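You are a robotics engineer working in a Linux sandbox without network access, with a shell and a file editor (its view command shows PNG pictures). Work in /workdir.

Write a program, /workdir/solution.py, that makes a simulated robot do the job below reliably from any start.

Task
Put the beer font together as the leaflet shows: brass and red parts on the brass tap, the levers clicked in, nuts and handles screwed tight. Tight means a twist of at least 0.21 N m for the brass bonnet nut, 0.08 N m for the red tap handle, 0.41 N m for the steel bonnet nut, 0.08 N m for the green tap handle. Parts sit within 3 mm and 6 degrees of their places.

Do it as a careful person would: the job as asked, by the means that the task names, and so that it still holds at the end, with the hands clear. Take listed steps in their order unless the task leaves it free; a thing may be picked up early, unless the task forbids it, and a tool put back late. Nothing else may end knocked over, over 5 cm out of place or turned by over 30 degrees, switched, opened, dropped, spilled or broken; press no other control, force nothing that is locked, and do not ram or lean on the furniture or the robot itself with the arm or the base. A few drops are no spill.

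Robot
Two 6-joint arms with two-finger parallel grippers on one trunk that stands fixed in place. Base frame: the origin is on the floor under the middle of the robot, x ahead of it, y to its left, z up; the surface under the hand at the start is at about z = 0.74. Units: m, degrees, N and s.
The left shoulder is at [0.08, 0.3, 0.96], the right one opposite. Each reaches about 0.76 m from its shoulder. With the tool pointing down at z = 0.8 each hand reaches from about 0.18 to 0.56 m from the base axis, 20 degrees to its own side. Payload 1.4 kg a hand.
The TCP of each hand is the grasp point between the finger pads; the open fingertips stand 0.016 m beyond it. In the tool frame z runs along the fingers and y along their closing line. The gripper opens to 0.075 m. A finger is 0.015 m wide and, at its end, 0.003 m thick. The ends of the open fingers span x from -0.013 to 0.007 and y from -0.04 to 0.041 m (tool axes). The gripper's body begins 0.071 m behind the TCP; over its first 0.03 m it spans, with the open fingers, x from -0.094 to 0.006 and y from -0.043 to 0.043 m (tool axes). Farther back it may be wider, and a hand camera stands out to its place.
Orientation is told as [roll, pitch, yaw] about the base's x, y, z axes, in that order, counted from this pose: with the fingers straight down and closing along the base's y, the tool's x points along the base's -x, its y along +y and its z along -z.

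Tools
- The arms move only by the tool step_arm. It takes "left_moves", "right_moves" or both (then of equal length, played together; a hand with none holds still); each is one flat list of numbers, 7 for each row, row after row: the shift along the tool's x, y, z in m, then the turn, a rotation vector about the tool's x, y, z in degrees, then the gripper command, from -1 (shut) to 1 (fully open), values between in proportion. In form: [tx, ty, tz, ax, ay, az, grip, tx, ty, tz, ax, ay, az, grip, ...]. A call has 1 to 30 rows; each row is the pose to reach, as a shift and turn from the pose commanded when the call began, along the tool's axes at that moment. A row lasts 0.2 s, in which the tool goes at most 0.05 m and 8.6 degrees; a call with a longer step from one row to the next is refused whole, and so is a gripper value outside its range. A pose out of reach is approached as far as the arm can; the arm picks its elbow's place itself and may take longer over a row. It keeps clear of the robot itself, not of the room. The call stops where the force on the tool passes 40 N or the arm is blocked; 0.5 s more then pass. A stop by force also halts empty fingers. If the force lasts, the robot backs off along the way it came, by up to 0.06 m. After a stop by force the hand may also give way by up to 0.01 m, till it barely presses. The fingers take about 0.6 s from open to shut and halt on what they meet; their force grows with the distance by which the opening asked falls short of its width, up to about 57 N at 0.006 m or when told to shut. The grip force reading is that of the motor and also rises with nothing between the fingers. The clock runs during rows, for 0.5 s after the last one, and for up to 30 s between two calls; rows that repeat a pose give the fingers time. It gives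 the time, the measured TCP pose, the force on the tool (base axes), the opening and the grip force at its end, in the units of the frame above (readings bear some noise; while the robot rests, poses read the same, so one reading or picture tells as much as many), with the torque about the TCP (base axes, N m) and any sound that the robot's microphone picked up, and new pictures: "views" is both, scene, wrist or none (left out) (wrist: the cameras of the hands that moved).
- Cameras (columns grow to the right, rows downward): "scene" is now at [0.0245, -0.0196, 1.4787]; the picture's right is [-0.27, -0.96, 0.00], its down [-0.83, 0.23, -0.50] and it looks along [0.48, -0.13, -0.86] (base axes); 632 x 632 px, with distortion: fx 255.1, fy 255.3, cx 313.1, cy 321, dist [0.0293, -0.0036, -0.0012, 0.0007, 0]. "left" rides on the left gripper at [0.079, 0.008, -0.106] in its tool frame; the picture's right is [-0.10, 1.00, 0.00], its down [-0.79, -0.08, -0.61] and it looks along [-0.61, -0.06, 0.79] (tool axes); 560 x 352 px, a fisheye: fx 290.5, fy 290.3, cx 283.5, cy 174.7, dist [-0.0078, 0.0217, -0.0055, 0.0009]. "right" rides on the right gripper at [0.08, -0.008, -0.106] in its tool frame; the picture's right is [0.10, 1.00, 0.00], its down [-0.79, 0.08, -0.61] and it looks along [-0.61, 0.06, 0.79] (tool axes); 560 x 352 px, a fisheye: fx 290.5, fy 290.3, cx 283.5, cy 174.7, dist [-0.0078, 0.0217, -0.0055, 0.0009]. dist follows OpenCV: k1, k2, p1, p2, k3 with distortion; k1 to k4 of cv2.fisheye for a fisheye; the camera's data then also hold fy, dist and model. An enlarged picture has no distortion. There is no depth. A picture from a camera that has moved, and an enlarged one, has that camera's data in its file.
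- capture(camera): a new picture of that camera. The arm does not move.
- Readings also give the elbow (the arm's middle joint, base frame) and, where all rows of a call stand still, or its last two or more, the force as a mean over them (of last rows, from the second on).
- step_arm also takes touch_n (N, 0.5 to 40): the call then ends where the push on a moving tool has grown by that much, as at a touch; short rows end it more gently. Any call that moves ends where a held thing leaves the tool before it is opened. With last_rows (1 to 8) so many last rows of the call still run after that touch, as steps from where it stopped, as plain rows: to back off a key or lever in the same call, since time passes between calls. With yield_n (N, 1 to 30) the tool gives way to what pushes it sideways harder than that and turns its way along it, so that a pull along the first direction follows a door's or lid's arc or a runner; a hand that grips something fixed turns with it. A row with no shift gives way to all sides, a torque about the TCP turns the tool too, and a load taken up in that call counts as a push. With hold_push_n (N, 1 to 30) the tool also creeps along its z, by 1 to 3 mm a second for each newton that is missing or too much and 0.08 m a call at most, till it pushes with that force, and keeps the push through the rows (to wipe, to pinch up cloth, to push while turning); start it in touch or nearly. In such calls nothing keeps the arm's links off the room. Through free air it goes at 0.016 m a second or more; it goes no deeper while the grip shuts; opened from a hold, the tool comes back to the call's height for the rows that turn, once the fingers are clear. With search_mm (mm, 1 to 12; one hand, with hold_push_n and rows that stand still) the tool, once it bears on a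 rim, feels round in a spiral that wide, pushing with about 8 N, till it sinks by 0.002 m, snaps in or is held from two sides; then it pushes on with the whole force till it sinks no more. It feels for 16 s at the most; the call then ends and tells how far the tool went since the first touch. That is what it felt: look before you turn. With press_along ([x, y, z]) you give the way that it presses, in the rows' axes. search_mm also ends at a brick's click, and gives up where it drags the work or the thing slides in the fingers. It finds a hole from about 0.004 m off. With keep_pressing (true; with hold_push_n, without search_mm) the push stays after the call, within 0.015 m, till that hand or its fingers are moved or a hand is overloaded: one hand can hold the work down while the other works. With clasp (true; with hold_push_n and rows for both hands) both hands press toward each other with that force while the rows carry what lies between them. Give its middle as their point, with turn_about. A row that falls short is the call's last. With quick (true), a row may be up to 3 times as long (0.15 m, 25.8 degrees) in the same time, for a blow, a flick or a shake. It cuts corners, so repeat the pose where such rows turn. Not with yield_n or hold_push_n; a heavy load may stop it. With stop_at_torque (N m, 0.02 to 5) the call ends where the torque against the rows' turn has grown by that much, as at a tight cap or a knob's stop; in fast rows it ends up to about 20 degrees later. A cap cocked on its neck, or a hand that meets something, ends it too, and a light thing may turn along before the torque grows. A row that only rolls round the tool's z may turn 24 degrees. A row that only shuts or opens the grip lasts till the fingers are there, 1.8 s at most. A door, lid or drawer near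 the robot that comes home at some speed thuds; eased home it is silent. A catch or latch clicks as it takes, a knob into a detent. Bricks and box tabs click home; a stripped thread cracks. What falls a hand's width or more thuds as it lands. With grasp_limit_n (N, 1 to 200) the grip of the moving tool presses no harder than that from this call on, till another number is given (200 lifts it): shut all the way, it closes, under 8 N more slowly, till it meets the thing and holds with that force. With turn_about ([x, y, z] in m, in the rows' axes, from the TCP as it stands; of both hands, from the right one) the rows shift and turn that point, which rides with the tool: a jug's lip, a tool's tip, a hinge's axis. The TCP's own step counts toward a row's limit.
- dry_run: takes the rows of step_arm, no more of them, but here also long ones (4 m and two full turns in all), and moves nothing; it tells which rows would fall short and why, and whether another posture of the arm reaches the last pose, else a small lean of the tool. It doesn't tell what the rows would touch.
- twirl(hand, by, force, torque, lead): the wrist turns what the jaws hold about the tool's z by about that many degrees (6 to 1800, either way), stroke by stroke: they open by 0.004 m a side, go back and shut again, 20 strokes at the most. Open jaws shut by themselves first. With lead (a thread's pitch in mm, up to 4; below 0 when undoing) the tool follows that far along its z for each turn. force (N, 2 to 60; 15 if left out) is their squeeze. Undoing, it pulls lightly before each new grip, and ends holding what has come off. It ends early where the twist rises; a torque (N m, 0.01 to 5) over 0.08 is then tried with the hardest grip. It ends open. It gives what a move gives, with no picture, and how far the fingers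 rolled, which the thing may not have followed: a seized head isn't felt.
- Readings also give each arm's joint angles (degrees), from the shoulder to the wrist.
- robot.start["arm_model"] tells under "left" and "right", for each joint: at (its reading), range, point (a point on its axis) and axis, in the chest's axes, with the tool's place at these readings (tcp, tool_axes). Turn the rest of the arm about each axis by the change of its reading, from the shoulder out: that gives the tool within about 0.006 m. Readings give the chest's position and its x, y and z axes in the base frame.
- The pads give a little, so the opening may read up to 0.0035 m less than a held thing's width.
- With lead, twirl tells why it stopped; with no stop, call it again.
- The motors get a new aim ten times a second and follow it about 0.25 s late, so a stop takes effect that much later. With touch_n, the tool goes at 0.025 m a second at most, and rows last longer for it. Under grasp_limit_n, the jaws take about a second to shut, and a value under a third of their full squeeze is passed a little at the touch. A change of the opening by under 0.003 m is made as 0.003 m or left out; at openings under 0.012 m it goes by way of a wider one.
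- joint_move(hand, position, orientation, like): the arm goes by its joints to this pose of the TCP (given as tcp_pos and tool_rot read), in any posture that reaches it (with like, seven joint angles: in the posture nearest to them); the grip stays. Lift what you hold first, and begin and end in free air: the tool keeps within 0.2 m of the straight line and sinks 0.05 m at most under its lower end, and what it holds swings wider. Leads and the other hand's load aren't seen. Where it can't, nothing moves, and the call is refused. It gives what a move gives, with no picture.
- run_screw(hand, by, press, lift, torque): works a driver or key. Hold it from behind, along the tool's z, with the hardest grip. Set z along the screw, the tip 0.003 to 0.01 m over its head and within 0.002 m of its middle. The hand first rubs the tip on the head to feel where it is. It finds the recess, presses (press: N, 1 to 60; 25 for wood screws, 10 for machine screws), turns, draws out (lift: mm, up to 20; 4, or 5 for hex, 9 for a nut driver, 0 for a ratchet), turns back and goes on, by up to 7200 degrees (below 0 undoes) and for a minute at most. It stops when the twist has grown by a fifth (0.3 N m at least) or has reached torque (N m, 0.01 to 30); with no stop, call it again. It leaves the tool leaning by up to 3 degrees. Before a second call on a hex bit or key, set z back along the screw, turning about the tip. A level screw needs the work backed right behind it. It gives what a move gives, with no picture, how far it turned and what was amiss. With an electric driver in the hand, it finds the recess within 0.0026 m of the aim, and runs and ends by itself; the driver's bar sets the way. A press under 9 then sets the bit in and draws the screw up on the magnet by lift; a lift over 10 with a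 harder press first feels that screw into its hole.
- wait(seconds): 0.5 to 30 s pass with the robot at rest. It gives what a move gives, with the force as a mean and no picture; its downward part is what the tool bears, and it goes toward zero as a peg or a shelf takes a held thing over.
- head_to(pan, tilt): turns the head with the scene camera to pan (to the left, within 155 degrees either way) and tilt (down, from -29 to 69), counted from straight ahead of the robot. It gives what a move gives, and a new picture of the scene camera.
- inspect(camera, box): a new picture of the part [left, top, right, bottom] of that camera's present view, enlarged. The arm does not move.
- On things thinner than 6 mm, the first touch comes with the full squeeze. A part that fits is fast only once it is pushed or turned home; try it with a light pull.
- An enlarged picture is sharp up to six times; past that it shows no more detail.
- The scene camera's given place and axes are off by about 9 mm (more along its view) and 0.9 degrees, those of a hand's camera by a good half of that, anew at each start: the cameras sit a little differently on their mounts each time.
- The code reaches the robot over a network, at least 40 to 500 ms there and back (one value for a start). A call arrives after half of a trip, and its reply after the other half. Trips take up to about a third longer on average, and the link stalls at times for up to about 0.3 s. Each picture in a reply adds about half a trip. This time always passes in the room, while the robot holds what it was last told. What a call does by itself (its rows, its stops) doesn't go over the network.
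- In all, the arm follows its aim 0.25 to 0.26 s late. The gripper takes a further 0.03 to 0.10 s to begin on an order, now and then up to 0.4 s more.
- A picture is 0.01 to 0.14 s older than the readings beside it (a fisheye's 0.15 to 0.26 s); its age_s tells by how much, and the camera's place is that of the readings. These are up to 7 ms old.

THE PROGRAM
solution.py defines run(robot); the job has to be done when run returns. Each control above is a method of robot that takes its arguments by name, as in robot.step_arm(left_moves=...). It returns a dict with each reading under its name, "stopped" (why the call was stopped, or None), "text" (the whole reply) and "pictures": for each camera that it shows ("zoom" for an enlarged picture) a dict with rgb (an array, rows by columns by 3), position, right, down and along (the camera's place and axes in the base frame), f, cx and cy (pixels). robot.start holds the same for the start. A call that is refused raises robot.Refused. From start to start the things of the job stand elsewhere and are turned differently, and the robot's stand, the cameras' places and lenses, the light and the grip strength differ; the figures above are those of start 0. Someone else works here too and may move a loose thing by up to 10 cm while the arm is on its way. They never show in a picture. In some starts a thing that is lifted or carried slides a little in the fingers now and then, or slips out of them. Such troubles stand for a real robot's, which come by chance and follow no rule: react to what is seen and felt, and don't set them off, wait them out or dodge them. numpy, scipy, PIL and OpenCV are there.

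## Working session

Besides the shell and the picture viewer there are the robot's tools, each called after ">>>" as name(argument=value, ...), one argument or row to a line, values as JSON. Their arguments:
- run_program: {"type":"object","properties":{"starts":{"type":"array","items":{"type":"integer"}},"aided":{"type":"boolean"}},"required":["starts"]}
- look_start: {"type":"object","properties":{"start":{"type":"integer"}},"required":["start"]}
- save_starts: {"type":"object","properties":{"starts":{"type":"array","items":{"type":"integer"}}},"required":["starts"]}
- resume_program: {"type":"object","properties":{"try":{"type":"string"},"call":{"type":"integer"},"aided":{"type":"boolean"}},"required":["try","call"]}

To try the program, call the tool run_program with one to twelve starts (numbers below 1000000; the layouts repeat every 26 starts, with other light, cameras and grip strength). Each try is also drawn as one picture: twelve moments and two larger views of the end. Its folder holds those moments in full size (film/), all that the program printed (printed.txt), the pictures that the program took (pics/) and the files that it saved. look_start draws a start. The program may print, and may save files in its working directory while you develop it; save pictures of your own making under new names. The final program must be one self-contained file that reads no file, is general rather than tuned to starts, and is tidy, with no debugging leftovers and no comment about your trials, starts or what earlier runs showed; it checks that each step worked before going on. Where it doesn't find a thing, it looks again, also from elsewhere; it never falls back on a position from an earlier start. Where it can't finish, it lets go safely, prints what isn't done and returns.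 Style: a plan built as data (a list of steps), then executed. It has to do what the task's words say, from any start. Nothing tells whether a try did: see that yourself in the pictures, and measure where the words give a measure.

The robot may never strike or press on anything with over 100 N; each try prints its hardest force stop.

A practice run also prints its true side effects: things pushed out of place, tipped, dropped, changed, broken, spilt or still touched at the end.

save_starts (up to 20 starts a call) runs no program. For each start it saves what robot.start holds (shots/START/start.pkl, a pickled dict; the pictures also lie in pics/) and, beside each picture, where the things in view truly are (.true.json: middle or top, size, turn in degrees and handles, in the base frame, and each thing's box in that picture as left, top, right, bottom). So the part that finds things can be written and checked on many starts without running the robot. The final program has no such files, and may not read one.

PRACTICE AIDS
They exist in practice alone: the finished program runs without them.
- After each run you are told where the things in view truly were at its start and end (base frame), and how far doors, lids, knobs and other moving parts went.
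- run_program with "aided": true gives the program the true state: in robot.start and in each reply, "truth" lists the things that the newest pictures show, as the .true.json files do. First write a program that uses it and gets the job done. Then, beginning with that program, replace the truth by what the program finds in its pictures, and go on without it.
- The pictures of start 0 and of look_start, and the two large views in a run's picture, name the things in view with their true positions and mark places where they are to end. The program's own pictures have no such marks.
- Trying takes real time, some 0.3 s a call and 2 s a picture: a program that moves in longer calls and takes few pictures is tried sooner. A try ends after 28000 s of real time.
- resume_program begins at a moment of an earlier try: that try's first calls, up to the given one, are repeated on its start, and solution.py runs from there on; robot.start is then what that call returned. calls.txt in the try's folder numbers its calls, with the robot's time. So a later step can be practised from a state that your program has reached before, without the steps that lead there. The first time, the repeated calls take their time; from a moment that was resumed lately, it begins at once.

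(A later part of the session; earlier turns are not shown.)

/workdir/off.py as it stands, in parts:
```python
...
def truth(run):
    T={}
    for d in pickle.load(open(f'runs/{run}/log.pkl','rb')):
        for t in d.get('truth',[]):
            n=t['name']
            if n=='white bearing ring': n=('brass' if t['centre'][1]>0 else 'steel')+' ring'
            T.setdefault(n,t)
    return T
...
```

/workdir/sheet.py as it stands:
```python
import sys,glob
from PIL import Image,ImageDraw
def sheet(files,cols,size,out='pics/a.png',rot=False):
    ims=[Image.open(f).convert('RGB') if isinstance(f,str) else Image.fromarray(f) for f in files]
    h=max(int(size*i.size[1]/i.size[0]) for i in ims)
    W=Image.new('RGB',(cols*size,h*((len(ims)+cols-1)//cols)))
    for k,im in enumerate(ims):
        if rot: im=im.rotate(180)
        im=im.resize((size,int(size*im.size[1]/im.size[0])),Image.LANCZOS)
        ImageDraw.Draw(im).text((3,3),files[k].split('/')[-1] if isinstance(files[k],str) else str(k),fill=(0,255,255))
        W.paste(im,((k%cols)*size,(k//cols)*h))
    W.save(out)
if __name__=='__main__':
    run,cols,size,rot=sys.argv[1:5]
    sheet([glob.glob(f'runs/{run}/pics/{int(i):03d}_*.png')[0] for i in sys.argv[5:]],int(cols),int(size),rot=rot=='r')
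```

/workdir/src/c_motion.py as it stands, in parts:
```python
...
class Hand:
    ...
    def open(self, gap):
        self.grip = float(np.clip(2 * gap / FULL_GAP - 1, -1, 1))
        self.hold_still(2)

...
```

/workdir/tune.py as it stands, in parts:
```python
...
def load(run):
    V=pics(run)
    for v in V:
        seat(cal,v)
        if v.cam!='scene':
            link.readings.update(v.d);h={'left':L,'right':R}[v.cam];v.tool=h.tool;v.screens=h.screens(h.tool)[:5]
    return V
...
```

```bash
cd /workdir; cat src/f_scene.py; cat dev.py off.py t15.py
```

```text
# ---------------------------------------------------------------------------------------------- the scene

def stances(kind):
    """The ways in which a part may rest on the bench or lean on something, with its middle over the origin."""
    tilts = {'lever': (94, 72, 116), 'handle': (87, 72, 104), 'badge': (-90,)}.get(kind, (0,))
    axes = (about(2, np.radians(np.arange(0, 360, 12) if tilts[0] else [0]))[:, None] @ about(1, np.radians(tilts))).reshape(-1, 3, 3)
    frames = pose(-axes @ MIDDLES[kind], axes)
    return shifted(frames, UP * (TABLE - apply(frames, SKINS[kind])[..., 2:].min(1)))


def standing(yaws, lean=0):
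    return pose(UP * TABLE, about(2, np.radians(yaws)) @ about(1, lean))


SKINS = {kind: skin(shape) for kind, shape in SHAPES.items()}
MIDDLES = {kind: UP * points[:, 2].max() / 2 for kind, points in SKINS.items()}


@dataclass(eq=False)
class Part:
    kind: str
    tap: str
    frame: np.ndarray = None
    fitted: bool = False

    @property
    def colour(self):
        if self.kind in ('badge', 'handle'):
            return {'brass': 'red', 'steel': 'green'}[self.tap]
        return 'white' if self.kind == 'ring' else self.tap

    @property
    def shape(self):
        return SHAPES[self.kind]

    @property
    def middle(self):
        return apply(self.frame, MIDDLES[self.kind])

    def __str__(self):
        return f"{self.tap} tap's ring" if self.kind == 'ring' else f'{self.colour} {self.kind}'


def rested(kind, frame, eye, supports):
    """A pose that looks the same from the eye but rests on the bench or on the supports, or None."""
    marks = np.array([0 * UP, 2 * MIDDLES[kind]])
    places = apply(frame, marks)
    rays = unit(eye - places)
    lifts = np.arange(-36, 45) * MM
    if abs(frame[2, 2]) > 0.9:
        frames, cost = shifted(frame, lifts[:, None] * rays[0]), 0
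    else:
        low, high = (places[k] + lift.reshape(-1, 1) * rays[k] for k, lift in enumerate(np.meshgrid(lifts[::2], lifts[::2])))
        axis = unit(high - low)
        axes = rotation(np.cross(frame[:3, 2], axis)) @ frame[:3, :3]
        frames = pose((low + high) / 2 - axis * MIDDLES[kind][2], axes)
        cost = 0.3 * abs(np.linalg.norm(high - low, axis=-1) - marks[1, 2])
    points = np.c_[SKINS[kind], np.zeros(len(SKINS[kind]))]
    free = least_distance(frames, points, supports + [block(pose(UP * TABLE), (0, -900, -50), (900, 900, 0))]) > -1.2 * MM
    if not free.any():
        return None
    return frames[np.argmin(np.where(free, apply(frames, MIDDLES[kind])[:, 2] + cost, np.inf))]


class Scene:
    """Where the font, the leaflet, the holders and the parts are, as the head camera shows them."""

    def __init__(self):
        self.parts = {(kind, tap): Part(kind, tap) for kind in SHAPES for tap in NECKS}
        self.font = self.leaflet = self.bench = None
        self.holders = []

    def neck(self, tap):
        return self.font @ NECKS[tap]

    def area(self, inset=0):
        """The stretch of bench round the font on which the parts lie."""
        return block(self.font, (-235 + inset, -560 + inset, -50), (WALL - inset, 560 - inset, 50))

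    def fixtures(self):
        """The shapes and poses of all that stands tall."""
        found = [(TOWER, self.font), (LEAFLET, self.leaflet)]
        for neck in map(self.neck, NECKS):
            found += [(TAP + NECK, neck), (SOCKET, neck @ SOCKET_FROM_NECK)]
        return found

    def supports(self):
        """The shapes and poses of the low things that a part may lie on."""
        return [(PLATE, self.font)] + [(HOLDERS[kind], frame) for kind, frame in self.holders]

    def solids(self, without=()):
        """All that an arm has to keep clear of, with the robot's trunk and what lies beyond the mapped bench."""
        things = self.fixtures() + self.supports()
        things += [(part.shape, part.frame) for part in self.parts.values() if part.frame is not None and part not in without]
        return [piece.solid(frame) for shape, frame in things for piece in shape] + [
            block(pose(), (-200, -440, 700), (160, 440, 875)), block(self.font, (WALL, -900, 0), (400, 900, 900)),
            block(self.font, (-400, 600, 0), (200, 900, 100)), block(self.font, (-400, -900, 0), (200, -590, 170))]

    def find_font(self, head):
        """Find the font by its base plate and then by its necks and sockets, and the leaflet behind it."""
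        guess = search(self.bench, PLATE, standing([-6, -3, 0, 3, 6]), 'black', 4 * MM, 1)[0][0]
        plate, score = fit([self.bench], PLATE, guess, freedom((3, 3, 0), (0, 0, 2)), blurs=(3 * MM, 1 * MM), spacing=4 * MM)
        if score < 0.3:
            raise Trouble('the font is not in sight')
        view = head.look(apply(plate, [0.04, 0, 0.236]), 0.13)
        top = [Lathe(NECK[0].corners / MM, neck, NECK[0].smooth) for neck in NECKS.values()]
        self.font, score2 = fit([view], top, plate, freedom((5, 5, 2), (0, 0, 0.3)), blurs=(3 * MM, 1.2 * MM, 0.5 * MM), cover=TOWER)
        self.debug = (score, score2, (self.font - plate)[:3, 3] * 1000)
        places = np.array(list(itertools.product(np.arange(0.03, 0.16, 0.008), np.arange(-0.5, 0.5, 0.008), [0])))
        guesses = shifted(standing([-6, -3, 0, 3, 6], LEAFLET_LEAN)[:, None], plate[:3, 3] * [1, 1, 0] + places).reshape(-1, 4, 4)
        head.lens.frame = head.frame
        scores = Match([head.lens], LEAFLET, guesses[len(guesses) // 2], 20 * MM).score(guesses, 6 * MM)
        self.leaflet, _ = fit([head.lens], LEAFLET, guesses[scores.argmax()], freedom((5, 5, 0), (0, 2, 2)), blurs=(5 * MM, 2 * MM), spacing=12 * MM)

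    def trust(self, colour, known=()):
        """Weights that take from the bench map what the things found so far account for."""
        bench = self.bench
        out = np.ones(bench.rgb.shape, np.float32)
        for shape, frame in self.supports():
            for piece in shape:
                hull = outline(bench, apply(frame, skin([piece])))
                cv2.fillConvexPoly(out, hull, (*[0.6 if piece is PLATE[1] else 1] * 2, colour not in ('steel', 'white')))
            for pixel in bench.project(apply(frame, visible_edges(shape, apply(inverse(frame), bench.position), 2 * MM)[0])):
                cv2.circle(out, np.round(pixel).astype(int), 3, (0.25, 0.25, colour not in ('steel', 'white')), -1)
        for shape, frame in self.fixtures() + list(known):
            for piece in shape:
                hull = outline(bench, apply(frame, skin([piece])))
                cv2.polylines(cv2.fillConvexPoly(out, hull, 0), [hull], True, 0, 4)
        return out * (bench.seen * (self.area().distance(bench.points) < 0))[..., None]

    def find_holders(self):
        self.holders = []
        for kind, shape in HOLDERS.items():
            guesses, _ = search(self.bench, shape, standing(range(-60, 61, 6)), 'white', 3 * MM, 4, self.trust('white', self.supports()))
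            fits = [fit([self.bench], shape, guess, freedom((2, 2, 0), (0, 0, 3)), blurs=(2 * MM, 0.8 * MM), spacing=3 * MM) for guess in guesses]
            for frame, score in distinct(fits, 0.05)[:2]:
                if score > 0.3:
                    self.holders.append((kind, frame))

    def candidates(self, kind, colour):
        """Likely poses of parts of one kind that lie loose, with their scores, the best first."""
        bench, shape, middle = self.bench, SHAPES[kind], MIDDLES[kind]
        others = [(part.shape, part.frame) for part in self.parts.values() if part.frame is not None]
        trust = self.trust(colour, others + [(holder[1:], frame) for holder, frame in self.supports()[1:]])
        supports = [piece.solid(frame) for shape, frame in self.supports() for piece in shape]
        blur = np.clip(middle[2] / 12, 1 * MM, 2.4 * MM)
        found = []
        for guess, rough in zip(*search(bench, shape, stances(kind), colour, blur, 5, trust)):
            lying = guess[2, 2] < 0.5
            level = along(guess[:3, 3], guess[:3, 2] * [1, 1, 0])[:3, :3] if lying else np.eye(3)
            ways = freedom((0, 2, 3), (4, 6, 0), level) if lying else freedom((2, 2, 0))
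            frame, score = fit([bench], shape, guess, ways, middle, (blur, 0.6 * MM))
            frame = rested(kind, frame, bench.position, supports)
            if frame is not None and painted(bench, apply(frame, skin(shape[:1])), colour) > 0.22:
                found.append((frame, 0.6 * rough + 0.4 * score, score, painted(bench, apply(frame, SKINS[kind]), colour)))
        return distinct(found, 0.015, middle)


def distinct(found, apart, point=np.zeros(3)):
    """Scored poses, the best first, without those that lie close to a better one."""
    kept = []
    for item in sorted(found, key=lambda item: -item[1]):
        if all(np.linalg.norm(apply(item[0], point) - apply(other[0], point)) > apart for other in kept):
            kept.append(item)
    return kept

# ---- dev helpers
import pickle
np.set_printoptions(precision=1,suppress=True,linewidth=200)
LOG=[];TRUTH={}
_call=Link.call
def _logged(self,control,**a):
    r=_call(self,control,**a)
    d={k:v for k,v in self.readings.items() if k not in('pictures','arm_model')}
    d['pictures']={c:{k:v for k,v in p.items() if k!='rgb'} for c,p in r.get('pictures',{}).items()}
    d['call']=control;d['args']=a;d['n']=len(LOG)+1;LOG.append(d)
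    return r
Link.call=_logged
def savelog(): pickle.dump(LOG,open('log.pkl','wb'))
def thing(link,name,near=None):
    c=[t for t in link.readings.get('truth',[]) if t['name']==name]
    if near is not None: c.sort(key=lambda t:np.linalg.norm(np.array(t['centre'])-near))
    return c[0] if c else None
def tell(link,name,near=None):
    t=thing(link,name,near);print('     truth',name,t and (t['centre'],t['yaw'],t['tilt'],t['foot_top_z']));return t
def show(h,tag='',ref=np.zeros(3)):
    r=h.link.readings;T=h.tool
    print(len(LOG),tag,(T[:3,3]-ref)*1000,'F',h.reading('contact_force'),'T',np.round(h.reading('wrist_torque'),2).tolist(),'gap %.1f'%(h.gap*1000),h.reading('gripper_force'),(r['stopped'] or '')[:90],sound(r))
def sound(r): return ' '.join(l for l in r['text'].split('\n') if not l.startswith(('left_','right_','clock','chest','head pan','left joints','right joints','stopped in','stops so far')))[:300]
def rig(robot,k=0):
    S=pickle.load(open(f'/workdir/shots/{k}/start.pkl','rb'))
    cal=Calibration({h:Arm(S,h) for h in('left','right')});cal.head,cal.zeros,cal.seats=pickle.load(open(f'/workdir/cals/{k}.pkl','rb'))
    link=Link(robot);now=link.readings;link.readings=dict(S)
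    hands={h:Hand(link,h,cal) for h in cal.arms};link.readings={**S,**now}
    for h in hands.values(): h.grip=1.0 if h.gap>0.07 else 2*h.gap/0.075-1 if h.reading('gripper_force')<3 else -1;h.aim=h.read
    for h in hands.values():
        if h.grip>-1 and hasattr(robot,'joint_move'): h.reset_aim()
    return link,hands['left'],hands['right']
def font0(centre=(0.487,-0.082,0.979)):
    F=pose(centre);S=[block(F,(-110,-133,-240),(125,117,-232)),block(F,(-100,-120,-240),(25,105,-215)),rod(F,(88,0,-240),(88,0,-31),30),rod(F,(88,-80,-31),(88,80,-31),34)]
    for y in(60,-60):
        S+=[rod(F,(-13,y,-31),(60,y,-31),14),rod(F,(-20,y,-37),(-35,y,-55),8),rod(F,(-35,y,-55),(-41,y,-75),8),block(F,(-12,y-12,-31),(12,y+12,0),5),block(F,(81,y-16,-5),(95,y+16,16))]
    return S
def goto(h,T,solids,gap=None,load=None):
    way=h.route(T,h.gap if gap is None else gap,solids,load)
    if way is None: raise Trouble('no route')
    r=h.follow(way)
    if r['stopped']: raise Trouble('stopped '+r['stopped'])
def run(robot):
    try: main(robot)
    finally: savelog()
def lying(c,yaw,tilt,h):
    a=np.array([np.cos(yaw*DEG)*np.sin(tilt*DEG),np.sin(yaw*DEG)*np.sin(tilt*DEG),np.cos(tilt*DEG)]);return along(np.array(c)-a*h*MM,a)
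def across(v,p): return along(p,p-v.position)[:3,:3]
def dump(name,ims):
    from PIL import Image
    Image.fromarray(np.concatenate(ims,1)).save(name+'.png')
def draw2(v,items,size=520):
    im=(255*(v.rgb/255.)**0.75).astype(np.uint8)
    for (shape,frame),c in zip(items,((0,255,255),(255,0,255),(255,255,0))):
        p,t=visible_edges(shape,apply(inverse(frame),v.position),1.5*MM);p=apply(frame,p);p=p[~screened(v.screens,p,v.position)]
        for u in v.project(p): cv2.circle(im,tuple(int(x) for x in np.round(u*16)),10,c,-1,cv2.LINE_AA,4)
    if im.shape[0]==560: im=im[::-1,::-1]
    return cv2.resize(im,(size,size),interpolation=cv2.INTER_AREA)
def bench0():
    return font0()+[block(pose([0.437,0.181,0.74],about(2,5*DEG)),(-25,-40,0),(25,100,30)),block(pose([0.437,0.181,0.74],about(2,5*DEG)),(-5,-31,0),(5,31,100)),block(pose([0.334,0.182,0.74],about(2,-10*DEG)),(-25,-78,0),(25,78,16)),
      block(pose([0.524,-0.444,0.74],about(2,-2*DEG)),(-25,-40,0),(25,100,30)),block(pose([0.524,-0.444,0.74],about(2,-2*DEG)),(-5,-31,0),(5,31,100)),block(pose([0.432,-0.369,0.74],about(2,4*DEG)),(-25,-78,0),(25,78,16))]
def observe(h,head,target,TF,shape,held,name,centre,half=0.04):
    """returns pose of the held part relative to where the target is modelled"""
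    mid=(TF[:3,3]+apply(h.tool@held,centre))/2
    a=h.look(mid,half);F,s=fit([a],target,TF,freedom((4,4,0),axes=across(a,TF[:3,3])),blurs=(2*MM,0.8*MM,0.25*MM),pull=0.002)
    d=TF[:3,3]-F[:3,3];tool=shifted(h.tool,d);a.frame=shifted(a.frame,d);a.screens=h.screens(tool)[:5]
    b=head.look(mid,0.06);b.screens=h.screens(tool)
    G,s2=fit([b],target,TF,freedom((2,2,0),axes=across(b,TF[:3,3])),blurs=(1*MM,0.4*MM));b.frame=shifted(b.frame,TF[:3,3]-G[:3,3])
    P,s3=fit([a,b],shape,tool@held,freedom((2,2,2),(2,2,0)),centre,blurs=(1.2*MM,0.5*MM,0.2*MM),pull=0.002)
    print(name,'hand shift',d*1000,'head shift',(TF-G)[:3,3]*1000,'scores %.2f %.2f %.2f'%(s,s2,s3),'part',apply(inverse(TF),P[:3,3])*1000,'axis deg',P[:3,2]/DEG*[1,1,0])
    dump(name,[draw2(v,[(target,TF),(shape,P)]) for v in(a,b)])
    return P
CORNER=np.array([6,0,16])*MM
def gtool(point,heading,lean):
    A=tool_axes(heading*DEG,lean*DEG);return pose(np.asarray(point)-A@CORNER,A)
N0=pose([0.485,-0.143,0.98])
def pick_up(h,S,kind,P,heading,lean,low,width,force=20,look_heading=None):
    sh=SHAPES[kind];h.open(width+0.02)
    T=gtool(P[:3,3]+[0,0,0.045],heading if look_heading is None else look_heading,0);goto(h,T,S);h.link.call('wait',seconds=0.5)
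    v=h.look(P[:3,3],0.04);P1,s=fit([v],sh,P,freedom((4,4,0)),blurs=(2*MM,0.8*MM,0.25*MM));print('top look',(P1-P)[:3,3]*1000,'%.2f'%s);P=P1;im=[draw2(v,[(sh,P)])]
    G=gtool(P[:3,3]+[0,0,low],heading,lean);goto(h,shifted(G,UP*0.025),S);h.settle(shifted(G,UP*0.025));h.link.call('wait',seconds=0.5)
    v=h.look(P[:3,3],0.04);P1,s=fit([v],sh,P,freedom((2,2,1),axes=across(v,P[:3,3])));print('side look',(P1-P)[:3,3]*1000,'%.2f'%s);P=P1;im+=[draw2(v,[(sh,P)])]
    G=gtool(P[:3,3]+[0,0,low],heading,lean);h.move(G,0.008);h.settle(G,0.6*MM);show(h,'down',G[:3,3]);h.squeeze(force);show(h,'grip',G[:3,3]);assert h.gap>0.005
    held=inverse(h.tool)@P;held[1,3]=0
    h.move(shifted(h.tool,UP*0.04),0.008);show(h,'up',G[:3,3])
    P=h.tool@held;v=h.look(P[:3,3],0.03);P1,s=fit([v],sh,P,freedom((2,0.7,2),(1,3,0),axes=h.tool[:3,:3]));print('held look',(P1-P)[:3,3]*1000,P1[:3,2]/DEG,'%.2f'%s);im+=[draw2(v,[(sh,P1)])]
    dump('pick_'+kind,im);return held
def body0(): return [block(pose(),(-200,-440,700),(160,440,875))]
def observe1(h,target,TF,shape,held,name,centre,half=0.045):
    mid=(TF[:3,3]+apply(h.tool@held,centre))/2;a=h.look(mid,half)
    F,s=fit([a],target,TF,freedom((4,4,0),axes=across(a,TF[:3,3])),blurs=(2*MM,0.8*MM,0.25*MM),pull=0.002)
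    F,s=fit([a],target,F,freedom((.5,.5,3),axes=across(a,TF[:3,3])),blurs=(0.4*MM,0.15*MM),pull=0.001)
    P=h.tool@held;P,s2=fit([a],shape,P,freedom((1,1,1.5),axes=across(a,P[:3,3])),centre,blurs=(0.8*MM,0.3*MM,0.15*MM),pull=0.002)
    print(name,'target',(F-TF)[:3,3]*1000,'in hand',(P-h.tool@held)[:3,3]*1000,'scores %.2f %.2f'%(s,s2),'rel',(P-F)[:3,3]*1000)
    dump(name,[draw2(a,[(target,F),(shape,P)])]);return F,P

def tt(link,name):
    t=thing(link,name);return t and '%s yaw %s tilt %s z %s'%(t['centre'],t['yaw'],t['tilt'],t['foot_top_z'])
def arc(T,c,angle,step=8):
    n=int(np.ceil(abs(angle)/step));return turned(T,np.asarray(c),about(2,np.linspace(0,angle*DEG,n+1)[1:]))
def heading(T): return np.degrees(np.arctan2(-T[0,1],T[1,1]))
def twist(h,c):
    F,M=h.reading('contact_force'),h.reading('wrist_torque');return (M+np.cross(h.tool[:3,3]-c,F))[2]

def locate(h,name,xy,heading,S):
    goto(h,gtool([*xy,0.80],heading,0),S);h.link.call('wait',seconds=2);h.look();c=thing(h.link,name)['centre'];print('truth',name,c);return np.array(c)
def find_lying(v,kind,c,mid,tilt):
    best=[]
    for yaw in range(0,360,15):
        P=lying(c,yaw,tilt,mid);m=Match([v],SHAPES[kind],P,2*MM);d=np.array([[x,y,0] for x in(-4,0,4) for y in(-4,0,4)])*MM;s=m.score(shifted(P,d),2*MM);best.append((s.max(),yaw,d[s.argmax()]))
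    best.sort(key=lambda b:-b[0]);out=[]
    for s,yaw,d in best[:4]: out.append(fit([v],SHAPES[kind],lying(c+d,yaw,tilt,mid),freedom((3,3,0),(0,0,6)),(0,0,mid*MM)))
    out.sort(key=lambda o:-o[1]);print([round(o[1],2) for o in out]);return out[0][0]

def grip_of(h_mm,L,pad,psi=0):
    A=about(0,psi*DEG)@tool_axes(0,L*DEG);return inverse(pose(np.array([0,0,h_mm*MM])-A@np.multiply(pad,MM),A))
def rate(h,T,gap,S,lift=0.03):
    sl=np.minimum(h.slack(T),h.slack(shifted(T,UP*lift)));ok=sl>3*DEG;c=np.full(len(T),-1.)
    if ok.any(): c[ok]=np.minimum(h.clearance(T[ok],gap,S),h.clearance(shifted(T[ok],UP*lift),gap,S))
    return np.minimum(sl/(15*DEG),c/0.012)



# offline helpers
import pickle,glob,json,time
from PIL import Image
for _f in sorted(glob.glob('/workdir/src/[a-x]_*.py')): exec(compile(open(_f).read(),_f,'exec'))
import geo,kin
from sheet import sheet
np.set_printoptions(precision=2,suppress=True,linewidth=200)
def pics(run):
    log=[d for d in pickle.load(open(f'runs/{run}/log.pkl','rb')) if d['pictures']]
    fs=[f for f in sorted(glob.glob(f'runs/{run}/pics/*.png'),key=lambda f:int(f.split('/')[-1].split('_')[0])) if not f.split('/')[-1].startswith('000')]
    fs=fs[len(fs)-len(log):]
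    out=[]
    for d,f in zip(log,fs):
        v=View(geo.load(f));v.cam=d['args'].get('camera','scene');v.d=d;v.file=f;v.idx=int(f.split('/')[-1].split('_')[0]);out.append(v)
    return out
def qof(d,h): return np.radians(d[h+'_joint angles'])[Arm.JOINTS]
def toolof(d,h): return pose(d[h+'_tcp_pos'],kin.rot_from_rpy(d[h+'_tool_rot']))
def seat(cal,v):
    if v.cam=='scene': v.frame=v.told@small_pose(cal.head)
    else: v.frame=cal.correction(v.cam,qof(v.d,v.cam))@v.told@small_pose(cal.seats[v.cam])
def plane_img(v,origin,ex,ey,xr,yr,res,grid=10):
    """warp view to plane; x to right, y up; ranges in mm"""
    xs=np.arange(xr[0],xr[1],res);ys=np.arange(yr[1],yr[0],-res)
    P=np.asarray(origin)+MM*(xs[None,:,None]*np.asarray(ex)+ys[:,None,None]*np.asarray(ey))
    im=cv2.remap(v.rgb,v.project(P).astype(np.float32),None,cv2.INTER_CUBIC)
    im=(255*(im/255.)**0.7).astype(np.uint8);ov=im.copy()
    for x in range(int(np.ceil(xr[0]/grid))*grid,int(xr[1]),grid):
        u=int(round((x-xr[0])/res));cv2.line(ov,(u,0),(u,len(ys)),(0,255,255) if x else (255,0,255),1)
    for y in range(int(np.ceil(yr[0]/grid))*grid,int(yr[1]),grid):
        u=int(round((yr[1]-y)/res));cv2.line(ov,(0,u),(len(xs),u),(0,255,255) if y else (255,0,255),1)
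    im=cv2.addWeighted(im,0.7,ov,0.3,0)
    k=max(1,int(np.ceil(28*res/grid)))*grid
    for x in range(int(np.ceil(xr[0]/k))*k,int(xr[1]),k): cv2.putText(im,str(x),(int((x-xr[0])/res)-8,len(ys)-3),0,0.35,(0,0,255),1)
    for y in range(int(np.ceil(yr[0]/k))*k,int(yr[1]),k): cv2.putText(im,str(y),(2,int((yr[1]-y)/res)+3),0,0.35,(0,0,255),1)
    return im
def save(ims,cols,name='pics/a.png'):
    h=max(i.shape[0] for i in ims);w=max(i.shape[1] for i in ims)
    W=np.zeros((h*(-(-len(ims)//cols)),w*cols,3),np.uint8)
    for k,i in enumerate(ims): W[(k//cols)*h:(k//cols)*h+i.shape[0],(k%cols)*w:(k%cols)*w+i.shape[1]]=i
    Image.fromarray(W).save(name)
def cal008():
    S=pickle.load(open('shots/0/start.pkl','rb'))
    cal=Calibration({h:Arm(S,h) for h in('left','right')});cal.head,cal.zeros,cal.seats=pickle.load(open('cal008.pkl','rb'));return cal
def truth(run):
    T={}
    for d in pickle.load(open(f'runs/{run}/log.pkl','rb')):
        for t in d.get('truth',[]):
            n=t['name']
            if n=='white bearing ring': n=('brass' if t['centre'][1]>0 else 'steel')+' ring'
            T.setdefault(n,t)
    return T
class FakeRobot:
    def __init__(s,k=0): s.start=pickle.load(open(f'shots/{k}/start.pkl','rb'))
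exec(open('/workdir/dev.py').read().replace('Link.call=_logged',''))
np.set_printoptions(precision=2,suppress=True,linewidth=200)
def draw(v,shape,frame,spacing=1*MM,half=None,size=420,cover=(),centre=None,rot=None):
    p,t=visible_edges(shape,apply(inverse(frame),v.position),spacing,cover);px=v.project(apply(frame,p))
    c=(px.min(0)+px.max(0))/2;r=np.ptp(px,axis=0).max()/2*1.2 if half is None else half
    k=size/(2*r);M=np.array([[k,0,size/2-k*c[0]],[0,k,size/2-k*c[1]]])
    if getattr(v,'cam','scene')!='scene': M=np.array([[-k,0,size/2+k*c[0]],[0,-k,size/2+k*c[1]]])
    im=cv2.warpAffine(v.rgb,M,(size,size),flags=cv2.INTER_CUBIC);im=(255*(im/255.)**0.75).astype(np.uint8)
    for u in px@M[:,:2].T+M[:,2]: cv2.circle(im,tuple(int(x) for x in np.round(u*16)),10,(0,255,255),-1,cv2.LINE_AA,4)
    return im
def label(im,t): cv2.putText(im,t,(3,12),0,0.42,(255,255,255),1,cv2.LINE_AA);return im
from t13 import *
import os
def scene(k):
    V=tiles(k);sc=Scene();sc.bench=BenchMap(V[1:9],(0.49,-0.02),(0.29,0.6),0.0008);f=f'pics/sc{k}.pkl'
    if os.path.exists(f): sc.font,sc.leaflet,sc.holders,fr=pickle.load(open(f,'rb'))
    else:
        sc.find_font(FakeHead(V));sc.find_holders();fr={}
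        for kind in('handle','nut','collar'):
            for tap in NECKS: p=sc.parts[kind,tap];p.frame=fr[kind,tap]=sc.candidates(kind,p.colour)[0][0]
        pickle.dump((sc.font,sc.leaflet,sc.holders,fr),open(f,'wb'))
    for key in fr: sc.parts[key].frame=fr[key]
    return sc
if __name__=='__main__':
  ims=[]
  for k in map(int,sys.argv[1:]):
    sc=scene(k);T=truth(f'010_start{k}');r=sc.candidates('lever','steel');sc.bench.rgb=sc.bench.rgb.astype(np.uint8)
    for P,s,e,p in (r+r+r+r)[:3]: ims.append(label(draw(sc.bench,SHAPES['lever'],P,3*MM,55,200),'%d: %.2f %.2f %.1f %s'%(k,s,e,p,'*'*int(np.linalg.norm(apply(P,MIDDLES['lever'])-T['steel tap lever']['centre'])<0.04))))
  save(ims,9,'pics/a%s.png'%sys.argv[1])
```

```bash
cd /workdir; cat t13.py t16.py; ls runs | tail -30; ls shots; cat runs/010_start7/printed.txt | head -20; python -c "
import json;print(json.dumps(json.load(open('shots/0/pics/000_scene.true.json')))[:5000])"
```

```text
from off import *
import sys
def tiles(k): return pics(f'010_start{k}')
class FakeHead:
    def __init__(s,V): s.V=V;s.lens=V[0];s.frame=V[0].frame
    def look(s,p,h): return s.V[9]
def overlay(sc,extra=()):
    m=sc.bench;im=(255*(m.rgb/255)**0.8).astype(np.uint8)
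    for sh,f in sc.fixtures()+sc.supports()+[(p.shape,p.frame) for p in sc.parts.values() if p.frame is not None]+list(extra):
        p,_=visible_edges(sh,apply(inverse(f),m.position),3*MM)
        for u in m.project(apply(f,p)): cv2.circle(im,tuple(int(x) for x in np.round(np.clip(u,-9,9999)*16)),12,(0,255,255),-1,cv2.LINE_AA,4)
    return im
if __name__=='__main__':
  ims=[]
  for k in map(int,sys.argv[1:]):
    V=tiles(k);t=time.time();sc=Scene();sc.bench=BenchMap(V[1:9],(0.49,-0.02),(0.29,0.6),0.0008);T=truth(f'010_start{k}');sc.find_font(FakeHead(V));t1=time.time();sc.find_holders()
    print(k,len(sc.holders),end='');ex=[]
    for kind in('handle','nut','collar','lever'):
      line=''
      for tap in NECKS:
        part=sc.parts[kind,tap];col=part.colour
        t=time.time();r=sc.candidates(kind,col);tr=[x for n,x in T.items() if kind in n and col in n];o=[]
        for P,s,e,p in r[:2]:
            c=apply(P,MIDDLES[kind]);x=[x for x in tr if np.linalg.norm(c[:2]-x['centre'][:2])<0.04]
            dz,dt=((c[2]-x[0]['centre'][2])*1000,np.arccos(P[2,2].clip(-1,1))/DEG-x[0]['tilt']) if x else (0,0);o.append('%d'%(s*100)+('*' if x else '')+('z%+dt%+d'%(dz,dt) if abs(dz)>1.5 or abs(dt)>3 else ''))
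        line+=' '.join(o)+', '
        if r: part.frame=r[0][0]
      print(' |',line,end='')
    print();ims.append(cv2.resize(overlay(sc)[:,100:],None,fx=.6,fy=.6,interpolation=cv2.INTER_AREA))
  save(ims,2,'pics/a%s.png'%sys.argv[1])
from off import *
import sys,os
np.set_printoptions(precision=2,suppress=True,linewidth=200)
def calib(k,pr=True):
    run=f'007_start{k}' if k else '008_start0'
    V=pics(run);S=pickle.load(open(f'shots/{k}/start.pkl','rb'));cal=Calibration({h:Arm(S,h) for h in('left','right')})
    tiles=[v for v in V if v.cam=='scene' and not v.model][:8];f=f'pics/sights{k}.pkl'
    if os.path.exists(f): sg=pickle.load(open(f,'rb'))
    else:
        bench=BenchMap(tiles,(0.48,-0.05),(0.27,0.56),0.001);sg={v.idx:sight_bench(bench,v) for v in V if v.model=='fisheye'};pickle.dump(sg,open(f,'wb'))
    for v in V:
        if sg.get(v.idx): cal.bench_sights.append((v.cam,qof(v.d,v.cam),v,*sg[v.idx]))
    t=time.time();r=cal.fit(tiles[0].told);K=np.r_[[1000]*3,[1/DEG]*3]
    if pr: print(k,len(cal.bench_sights),'of',len(sg),'rms %.2f %.0fs'%(r,time.time()-t),'flex',cal.flex[1:5],'play',np.sqrt((cal.plays**2).mean(0))/DEG,'\n   ',cal.zeros['left']/DEG,cal.seats['left']*K,cal.zeros['right']/DEG,cal.seats['right']*K)
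    return cal,V
if __name__=='__main__':
    for k in map(int,sys.argv[1:]): calib(k)
009_start0
010_start10
010_start11
010_start12
010_start13
010_start14
010_start15
010_start30
010_start31
010_start32
010_start7
010_start8
010_start9
011_start0
012_start0
013_start0
014_start0
015_start0
016_start0
017_start0
018_start0
019_start0
020_start0
021_start0
022_start0
023_start0
024_start0
025_start0
026_start0
027_start0
0
1
10
11
12
13
14
15
2
3
4
5
6
7
8
9
{"time_s": 0.0, "things": [{"name": "white bearing ring", "centre": [0.328, 0.184, 0.767], "size": [0.022, 0.022, 0.005], "yaw": 79.0, "tilt": 0, "foot_top_z": [0.765, 0.77], "box": [215, 366, 223, 374]}, {"name": "brass collar", "centre": [0.313, 0.025, 0.745], "size": [0.021, 0.021, 0.01], "yaw": 40.0, "tilt": 0, "foot_top_z": [0.74, 0.75], "box": [272, 359, 279, 367]}, {"name": "red beer badge", "centre": [0.432, 0.171, 0.797], "size": [0.062, 0.006, 0.083], "yaw": -86.0, "tilt": 0, "foot_top_z": [0.756, 0.839], "box": [205, 325, 227, 339]}, {"name": "white bearing ring", "centre": [0.42, -0.368, 0.767], "size": [0.022, 0.022, 0.005], "yaw": 93.0, "tilt": 0, "foot_top_z": [0.765, 0.77], "box": [379, 299, 385, 305]}, {"name": "steel collar", "centre": [0.272, -0.469, 0.745], "size": [0.021, 0.021, 0.01], "yaw": -36.0, "tilt": 0, "foot_top_z": [0.74, 0.75], "box": [424, 332, 432, 339]}, {"name": "green beer badge", "centre": [0.509, -0.449, 0.797], "size": [0.062, 0.006, 0.083], "yaw": -93.0, "tilt": 0, "foot_top_z": [0.756, 0.839], "box": [397, 263, 406, 273]}, {"name": "brass tap lever", "centre": [0.538, 0.062, 0.746], "size": [0.015, 0.015, 0.054], "yaw": 10.0, "tilt": 94, "foot_top_z": [0.735, 0.757], "box": [244, 301, 258, 312]}, {"name": "brass bonnet nut", "centre": [0.346, 0.3, 0.749], "size": [0.032, 0.032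, 0.018], "yaw": -43.0, "tilt": 0, "foot_top_z": [0.74, 0.758], "box": [173, 371, 187, 383]}, {"name": "red tap handle", "centre": [0.535, 0.22, 0.752], "size": [0.028, 0.028, 0.095], "yaw": 13.0, "tilt": 87, "foot_top_z": [0.735, 0.77], "box": [190, 304, 216, 329]}, {"name": "steel tap lever", "centre": [0.326, -0.475, 0.746], "size": [0.015, 0.015, 0.054], "yaw": -112.0, "tilt": 94, "foot_top_z": [0.735, 0.757], "box": [419, 314, 425, 328]}, {"name": "steel bonnet nut", "centre": [0.305, -0.027, 0.749], "size": [0.032, 0.032, 0.018], "yaw": -13.0, "tilt": 0, "foot_top_z": [0.74, 0.758], "box": [286, 355, 297, 366]}, {"name": "green tap handle", "centre": [0.355, -0.199, 0.752], "size": [0.028, 0.028, 0.095], "yaw": -176.0, "tilt": 87, "foot_top_z": [0.733, 0.771], "box": [326, 323, 354, 343]}, {"name": "steel parts holder", "centre": [0.42, -0.373, 0.757], "size": [0.156, 0.05, 0.034], "yaw": -87.0, "tilt": 0, "foot_top_z": [0.74, 0.774], "box": [359, 293, 407, 318]}, {"name": "red badge holder", "centre": [0.43, 0.2, 0.755], "size": [0.13, 0.05, 0.03], "yaw": -86.0, "tilt": 0, "foot_top_z": [0.74, 0.77], "box": [189, 330, 235, 357]}, {"name": "brass parts holder", "centre": [0.327, 0.179, 0.757], "size": [0.156, 0.05, 0.034], "yaw": -101.0, "tilt": 0, "foot_top_z": [0.74, 0.774], "box": [194, 361, 250, 383]}, {"name": "green badge holder", "centre": [0.511, -0.419, 0.755], "size": [0.13, 0.05, 0.03], "yaw": -93.0, "tilt": 0, "foot_top_z": [0.74, 0.77], "box": [365, 275, 405, 291]}]}
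```

View /workdir/start0/pics/000_scene.png

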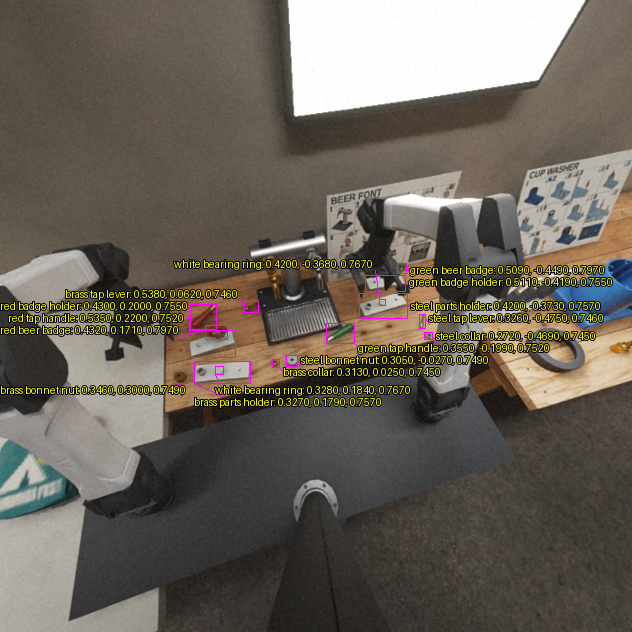

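```bash
cd /workdir; grep -l "drift" e*.py runs/*/solution.py 2>/dev/null | tail -3; ls runs/027_start0; cat e8.py | head -70; grep -h "heard" runs/0*/printed.txt | head -5 | cut -c1-300
```

```text
runs/025_start0/solution.py
calls.txt
film
film.png
log.pkl
pics
printed.txt
solution.py
def main(robot):
    link,L,R=rig(robot);h=R;h.squeeze(60);T=shifted(h.tool,UP*0.003);h.reset_aim()
    for f in (4,8,12,16,20,24):
        r=h.follow([T]*3,push=[0,0,-f,0,0,0]);show(h,f'push {f}',T[:3,3]);print(tt(link,'green beer badge'))
    h.follow([T]);h.open(0.075);h.move(h.tool@pose([0,0,-0.05]));h.look();print(tt(link,'green beer badge'))
    h.move(T);h.squeeze(30);h.move(shifted(T,UP*0.008),0.002);show(h,'pull',T[:3,3]);print(tt(link,'green beer badge'))
3 push 6 [-4.3 -9.8  6.3] F [3.3 2.  9.8] T [0.11, 0.11, 0.01] gap 7.7 44.1  heard: snap
```

```bash
cd /workdir; cat > t18.py <<'E'
from off import *
for run in ['008_start0']+[f'007_start{k}' for k in range(1,7)]+[f'010_start{k}' for k in range(7,16)]:
    T=truth(run);f=[t for n,t in T.items() if 'font' in n and 'leaflet' not in n]
    print(run,[t['centre'][:2] for t in f][:1],*['%s %.2f,%.2f %d'%(n[:7],*T[n]['centre'][:2],T[n]['yaw']+90) for n in('brass parts holder','steel parts holder','red badge holder','green badge holder') if n in T],sep=' | ')
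print(list(T))
E
OMP_NUM_THREADS=1 python t18.py
```

```text
008_start0 | [] | brass p 0.33,0.18 -11 | steel p 0.42,-0.37 3 | red bad 0.43,0.20 4 | green b 0.51,-0.42 -3
007_start1 | [] | brass p 0.39,0.18 0 | steel p 0.45,-0.43 -2 | red bad 0.62,0.13 -19
007_start2 | [] | brass p 0.40,0.16 10 | steel p 0.36,-0.40 -10 | red bad 0.52,0.09 26 | green b 0.50,-0.46 -1
007_start3 | [] | brass p 0.36,0.31 -4 | steel p 0.41,-0.29 7 | red bad 0.50,0.34 15 | green b 0.52,-0.36 22
007_start4 | [] | brass p 0.33,0.29 4 | steel p 0.36,-0.24 4 | red bad 0.44,0.28 -18 | green b 0.45,-0.23 3
007_start5 | [] | brass p 0.41,0.13 -3 | steel p 0.40,-0.43 1 | red bad 0.62,0.15 35
007_start6 | [] | brass p 0.49,0.28 0 | steel p 0.48,-0.30 -12 | green b 0.59,-0.31 10
010_start7 | [] | brass p 0.42,0.19 3 | red bad 0.53,0.21 -5
010_start8 | [] | brass p 0.39,0.17 0 | steel p 0.39,-0.39 1 | red bad 0.47,0.25 -9
010_start9 | [] | brass p 0.39,0.39 -7 | red bad 0.50,0.34 4
010_start10 | [] | brass p 0.33,0.14 12 | steel p 0.34,-0.40 2 | red bad 0.42,0.20 -7
010_start11 | [] | brass p 0.40,0.23 -4 | red bad 0.56,0.16 33
010_start12 | [] | brass p 0.38,0.28 -6 | red bad 0.59,0.19 -9
010_start13 | [] | brass p 0.36,0.24 6 | red bad 0.44,0.24 -3
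010_start14 | [] | brass p 0.39,0.12 -7 | red bad 0.49,0.25 -2
010_start15 | [] | brass p 0.35,0.17 -2 | red bad 0.49,0.16 -8
['brass ring', 'brass collar', 'red beer badge', 'steel ring', 'steel collar', 'green beer badge', 'brass tap lever', 'brass bonnet nut', 'red tap handle', 'steel tap lever', 'steel bonnet nut', 'green tap handle', 'brass parts holder', 'red badge holder', 'brush strip', 'folded teal t-shirt']
```

```bash
cd /workdir; sed -n '/^def locate/,$p' runs/025_start0/solution.py | sed -n '/^def rate/,$p' | tail -n +5 | head -70; cat runs/025_start0/printed.txt | cut -c1-220 | tail -22; python - <<'E'
import pickle,glob
for f in glob.glob('runs/02[0-7]_start0/log.pkl'):
    for d in pickle.load(open(f,'rb')):
        if 'heard' in d.get('text','') or 'short' in d.get('text',''):
            print(f,[l for l in d['text'].split('\n') if 'heard' in l or 'short' in l],[k for k in d if not k.startswith(('left','right'))]);break
E
```

```text
def put(kind,z): l=SHAPES[kind][0];return Lathe(l.corners/MM,at_mm(z=z),l.smooth)
LEV,RING,NUT,COL=put('lever',-18),put('ring',0),put('nut',-8),put('collar',10)
def main(robot):
    link,L,R=rig(robot);h=R;held=grip_of(13,95,(0,0,7));h.open(0.032);h.reset_aim()
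    T=shifted(h.tool,UP*0.003);c=apply(T@held,[0,0,0]);print(c*1000,heading(T));h.follow([T]);h.squeeze(25);drift=np.zeros(3)
    for k in range(30):
        way=arc(T,c,-80,6);way=shifted(way,np.linspace(0,1,len(way)+1)[1:,None]*drift);r=h.follow(way,stop_at_torque=0.12);F=h.reading('contact_force')
        print(len(LOG),'%.0f tw %.2f'%(heading(h.tool),twist(h,c)),F,drift*1000,tt(link,'green tap handle')[15:],(r['stopped'] or '')[:60],sound(r))
        if r['stopped']: break
        J=h.arm.jacobian(h.q[None])[0];drift+=0.8*(J@(J.T@np.r_[F,0,0,0]/STIFFNESS))[:3]*(np.linalg.norm(F)>3)
        h.open(0.032);T=shifted(T,-UP*0.0003);h.follow(np.r_[way[-2::-1],[T]]);h.squeeze(25)
    h.open(0.032);h.reset_aim();goto(h,arc(T,c,-15)[-1],[]);T=arc(T,c,-15)[-1];h.squeeze(60);print(len(LOG),'regrip',h.reading('gripper_force'))
    for k in range(1,20):
        g=shifted(arc(T,c,-3*k)[-1],drift*k*3/80);r=h.follow([g]*3);print(len(LOG),'cmd %d hand %.1f tw %.2f'%(-3*k,heading(h.tool)-heading(T),twist(h,c)),h.reading('contact_force'),tt(link,'green tap handle')[23:33],r['stopped'] or '',sound(r))
        if r['stopped']: break
58 -19 tw 0.09 [-0.4 -0.5 -1.9] [-3.3 -0.   2.8]  1.045] yaw -81.0 tilt 0 z [0.997, 1.092]  
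62 13 tw -0.12 [0.9 0.4 1.1] [-3.3 -0.   2.8]  1.044] yaw -127.0 tilt 0 z [0.997, 1.092] stopped in row 9 (right hand): the torque grew by the amount 
66 regrip 56.7
67 cmd -3 hand -2.3 tw 0.26 [ 2.1 -0.3  0. ] yaw -129.0  
68 cmd -6 hand -5.1 tw 0.34 [ 2.  -0.5  0.2] yaw -129.0  
69 cmd -9 hand -8.2 tw 0.55 [ 4.8 -0.1 -0.3] yaw -129.0  
70 cmd -12 hand -10.7 tw 0.50 [ 3.7 -0.6 -0.1] yaw -129.0  
71 cmd -15 hand -13.8 tw 0.55 [-0.7 -3.  -0.3] yaw -129.0  
72 cmd -18 hand -16.9 tw 0.52 [ 4.9 -1.8 -0.1] yaw -129.0  
73 cmd -21 hand -20.1 tw 0.44 [ 2.5 -1.9  0.7] yaw -129.0  
74 cmd -24 hand -23.0 tw 0.41 [ 1.6 -0.9  0.6] yaw -129.0  
75 cmd -27 hand -25.9 tw 0.38 [ 2.2 -1.4  0.1] yaw -129.0  
76 cmd -30 hand -28.7 tw 0.43 [-0.2 -1.9  0.8] yaw -129.0  
77 cmd -33 hand -31.8 tw 0.42 [ 2.2 -1.8  0.5] yaw -129.0  
78 cmd -36 hand -34.7 tw 0.34 [ 2.9 -0.8 -0.6] yaw -129.0  
79 cmd -39 hand -37.6 tw 0.44 [ 1.6 -1.2  0.2] yaw -129.0  
80 cmd -42 hand -40.8 tw 0.59 [-1.5 -3.3 -0.4] yaw -129.0  
81 cmd -45 hand -43.6 tw 0.47 [ 0.3 -1.6 -1.3] yaw -129.0  
82 cmd -48 hand -46.7 tw 0.49 [ 0.4 -3.4 -0.7] yaw -129.0  
83 cmd -51 hand -49.7 tw 0.47 [-1.  -2.5  0.5] yaw -129.0  
84 cmd -54 hand -52.8 tw 0.56 [-2.4 -2.5 -0.5] yaw -129.0  
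85 cmd -57 hand -55.5 tw 0.60 [-0.6 -2.6 -0.5] yaw -129.0  
runs/022_start0/log.pkl ["right hand would fall short: row 1 (row 1: the arm would meet the robot's body; short by 0.022 m and 11.0 degrees; no clear posture reaches the last pose from here; it does with the tool turned by [0.0, 15.0, -1.0] degrees about the base axes)"] ['stopped', 'text', 'clock', 'chest position', 'chest axes', 'head pan, tilt', 'stops so far', '3.61 times; it has an f, cx and cy of its own', 'truth', 'taken', '2.77 times; it has an f, cx and cy of its own', '3.62 times; it has an f, cx and cy of its own', '2.69 times; it has an f, cx and cy of its own', '3.07 times; it has an f, cx and cy of its own', '2.81 times; it has an f, cx and cy of its own', '3.50 times; it has an f, cx and cy of its own', '1.31 times; it has an f, cx and cy of its own', 'every row is in reach', 'pictures', 'call', 'args', 'n']
```

```bash
cd /workdir; python - <<'E'
import pickle,glob,re,collections
C=collections.Counter()
for f in glob.glob('runs/0*/log.pkl'):
    for d in pickle.load(open(f,'rb')):
        if d['call'] in('dry_run',): continue
        for l in d.get('text','').split('\n'):
            if not l.startswith(('left_','right_','clock','chest','head pan')): C[re.sub(r'-?[\d.]+','#',l)[:230]]+=1
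for l,n in C.most_common(40): print(n,l)
E
grep -l "snap" runs/*/printed.txt; ls runs/*/log.pkl | wc -l
```

```text
runs/014_start0/printed.txt
39Traceback (most recent call last):
  File "<stdin>", line 5, in <module>
KeyError: 'call'
```

```bash
cd /workdir; python - <<'E'
import pickle,glob,re,collections
C=collections.Counter()
for f in glob.glob('runs/0*/log.pkl'):
    for d in pickle.load(open(f,'rb')):
        if d.get('call') in('dry_run',None): continue
        for l in d.get('text','').split('\n'):
            if not l.startswith(('left_','right_','clock','chest','head pan')): C[re.sub(r'-?[\d.]+','#',l)[:230]]+=1
        if 'heard' in d.get('text',''): print(f,d.get('heard'))
for l,n in C.most_common(30): print(n,l)
E
```

```text
runs/014_start0/log.pkl snap
398 right joints allow a turn about the tool's z of: [#, #]
389 stops so far: #, the hardest at # N
284 # times; it has an f, cx and cy of its own
169 taken
30 left joints allow a turn about the tool's z of: [#, #]
6 the right forearm leant on something, up to # N
4 right hand out of reach, approached as far as the arm can: row # (row #: the arm would meet the robot's body; short by # m and # degrees)
2 stopped in row # (right hand): the torque grew by the amount asked; the commanded pose is now the measured one
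2 stopped (left hand): the force on the tool passed its limit at # N (the readings are from after the stop); the commanded pose is now the measured one
2 stops so far: #
2 stopped in row # (right hand): the arm was blocked; the commanded pose is now the measured one
1 heard: snap
1 stopped in row # (right hand): the arm was blocked (hand on something outside); the commanded pose is now the measured one
1 stopped in row # (right hand): the force on the tool passed its limit at # N (the readings are from after the stop); the commanded pose is now the measured one
1 stopped in row # (right hand): the force on the tool changed by as much as was asked; the commanded pose now lies on the row's line, as far along as the tool got
1 stopped in row # (right hand): the arm was blocked (forearm on something outside); the commanded pose is now the measured one
```

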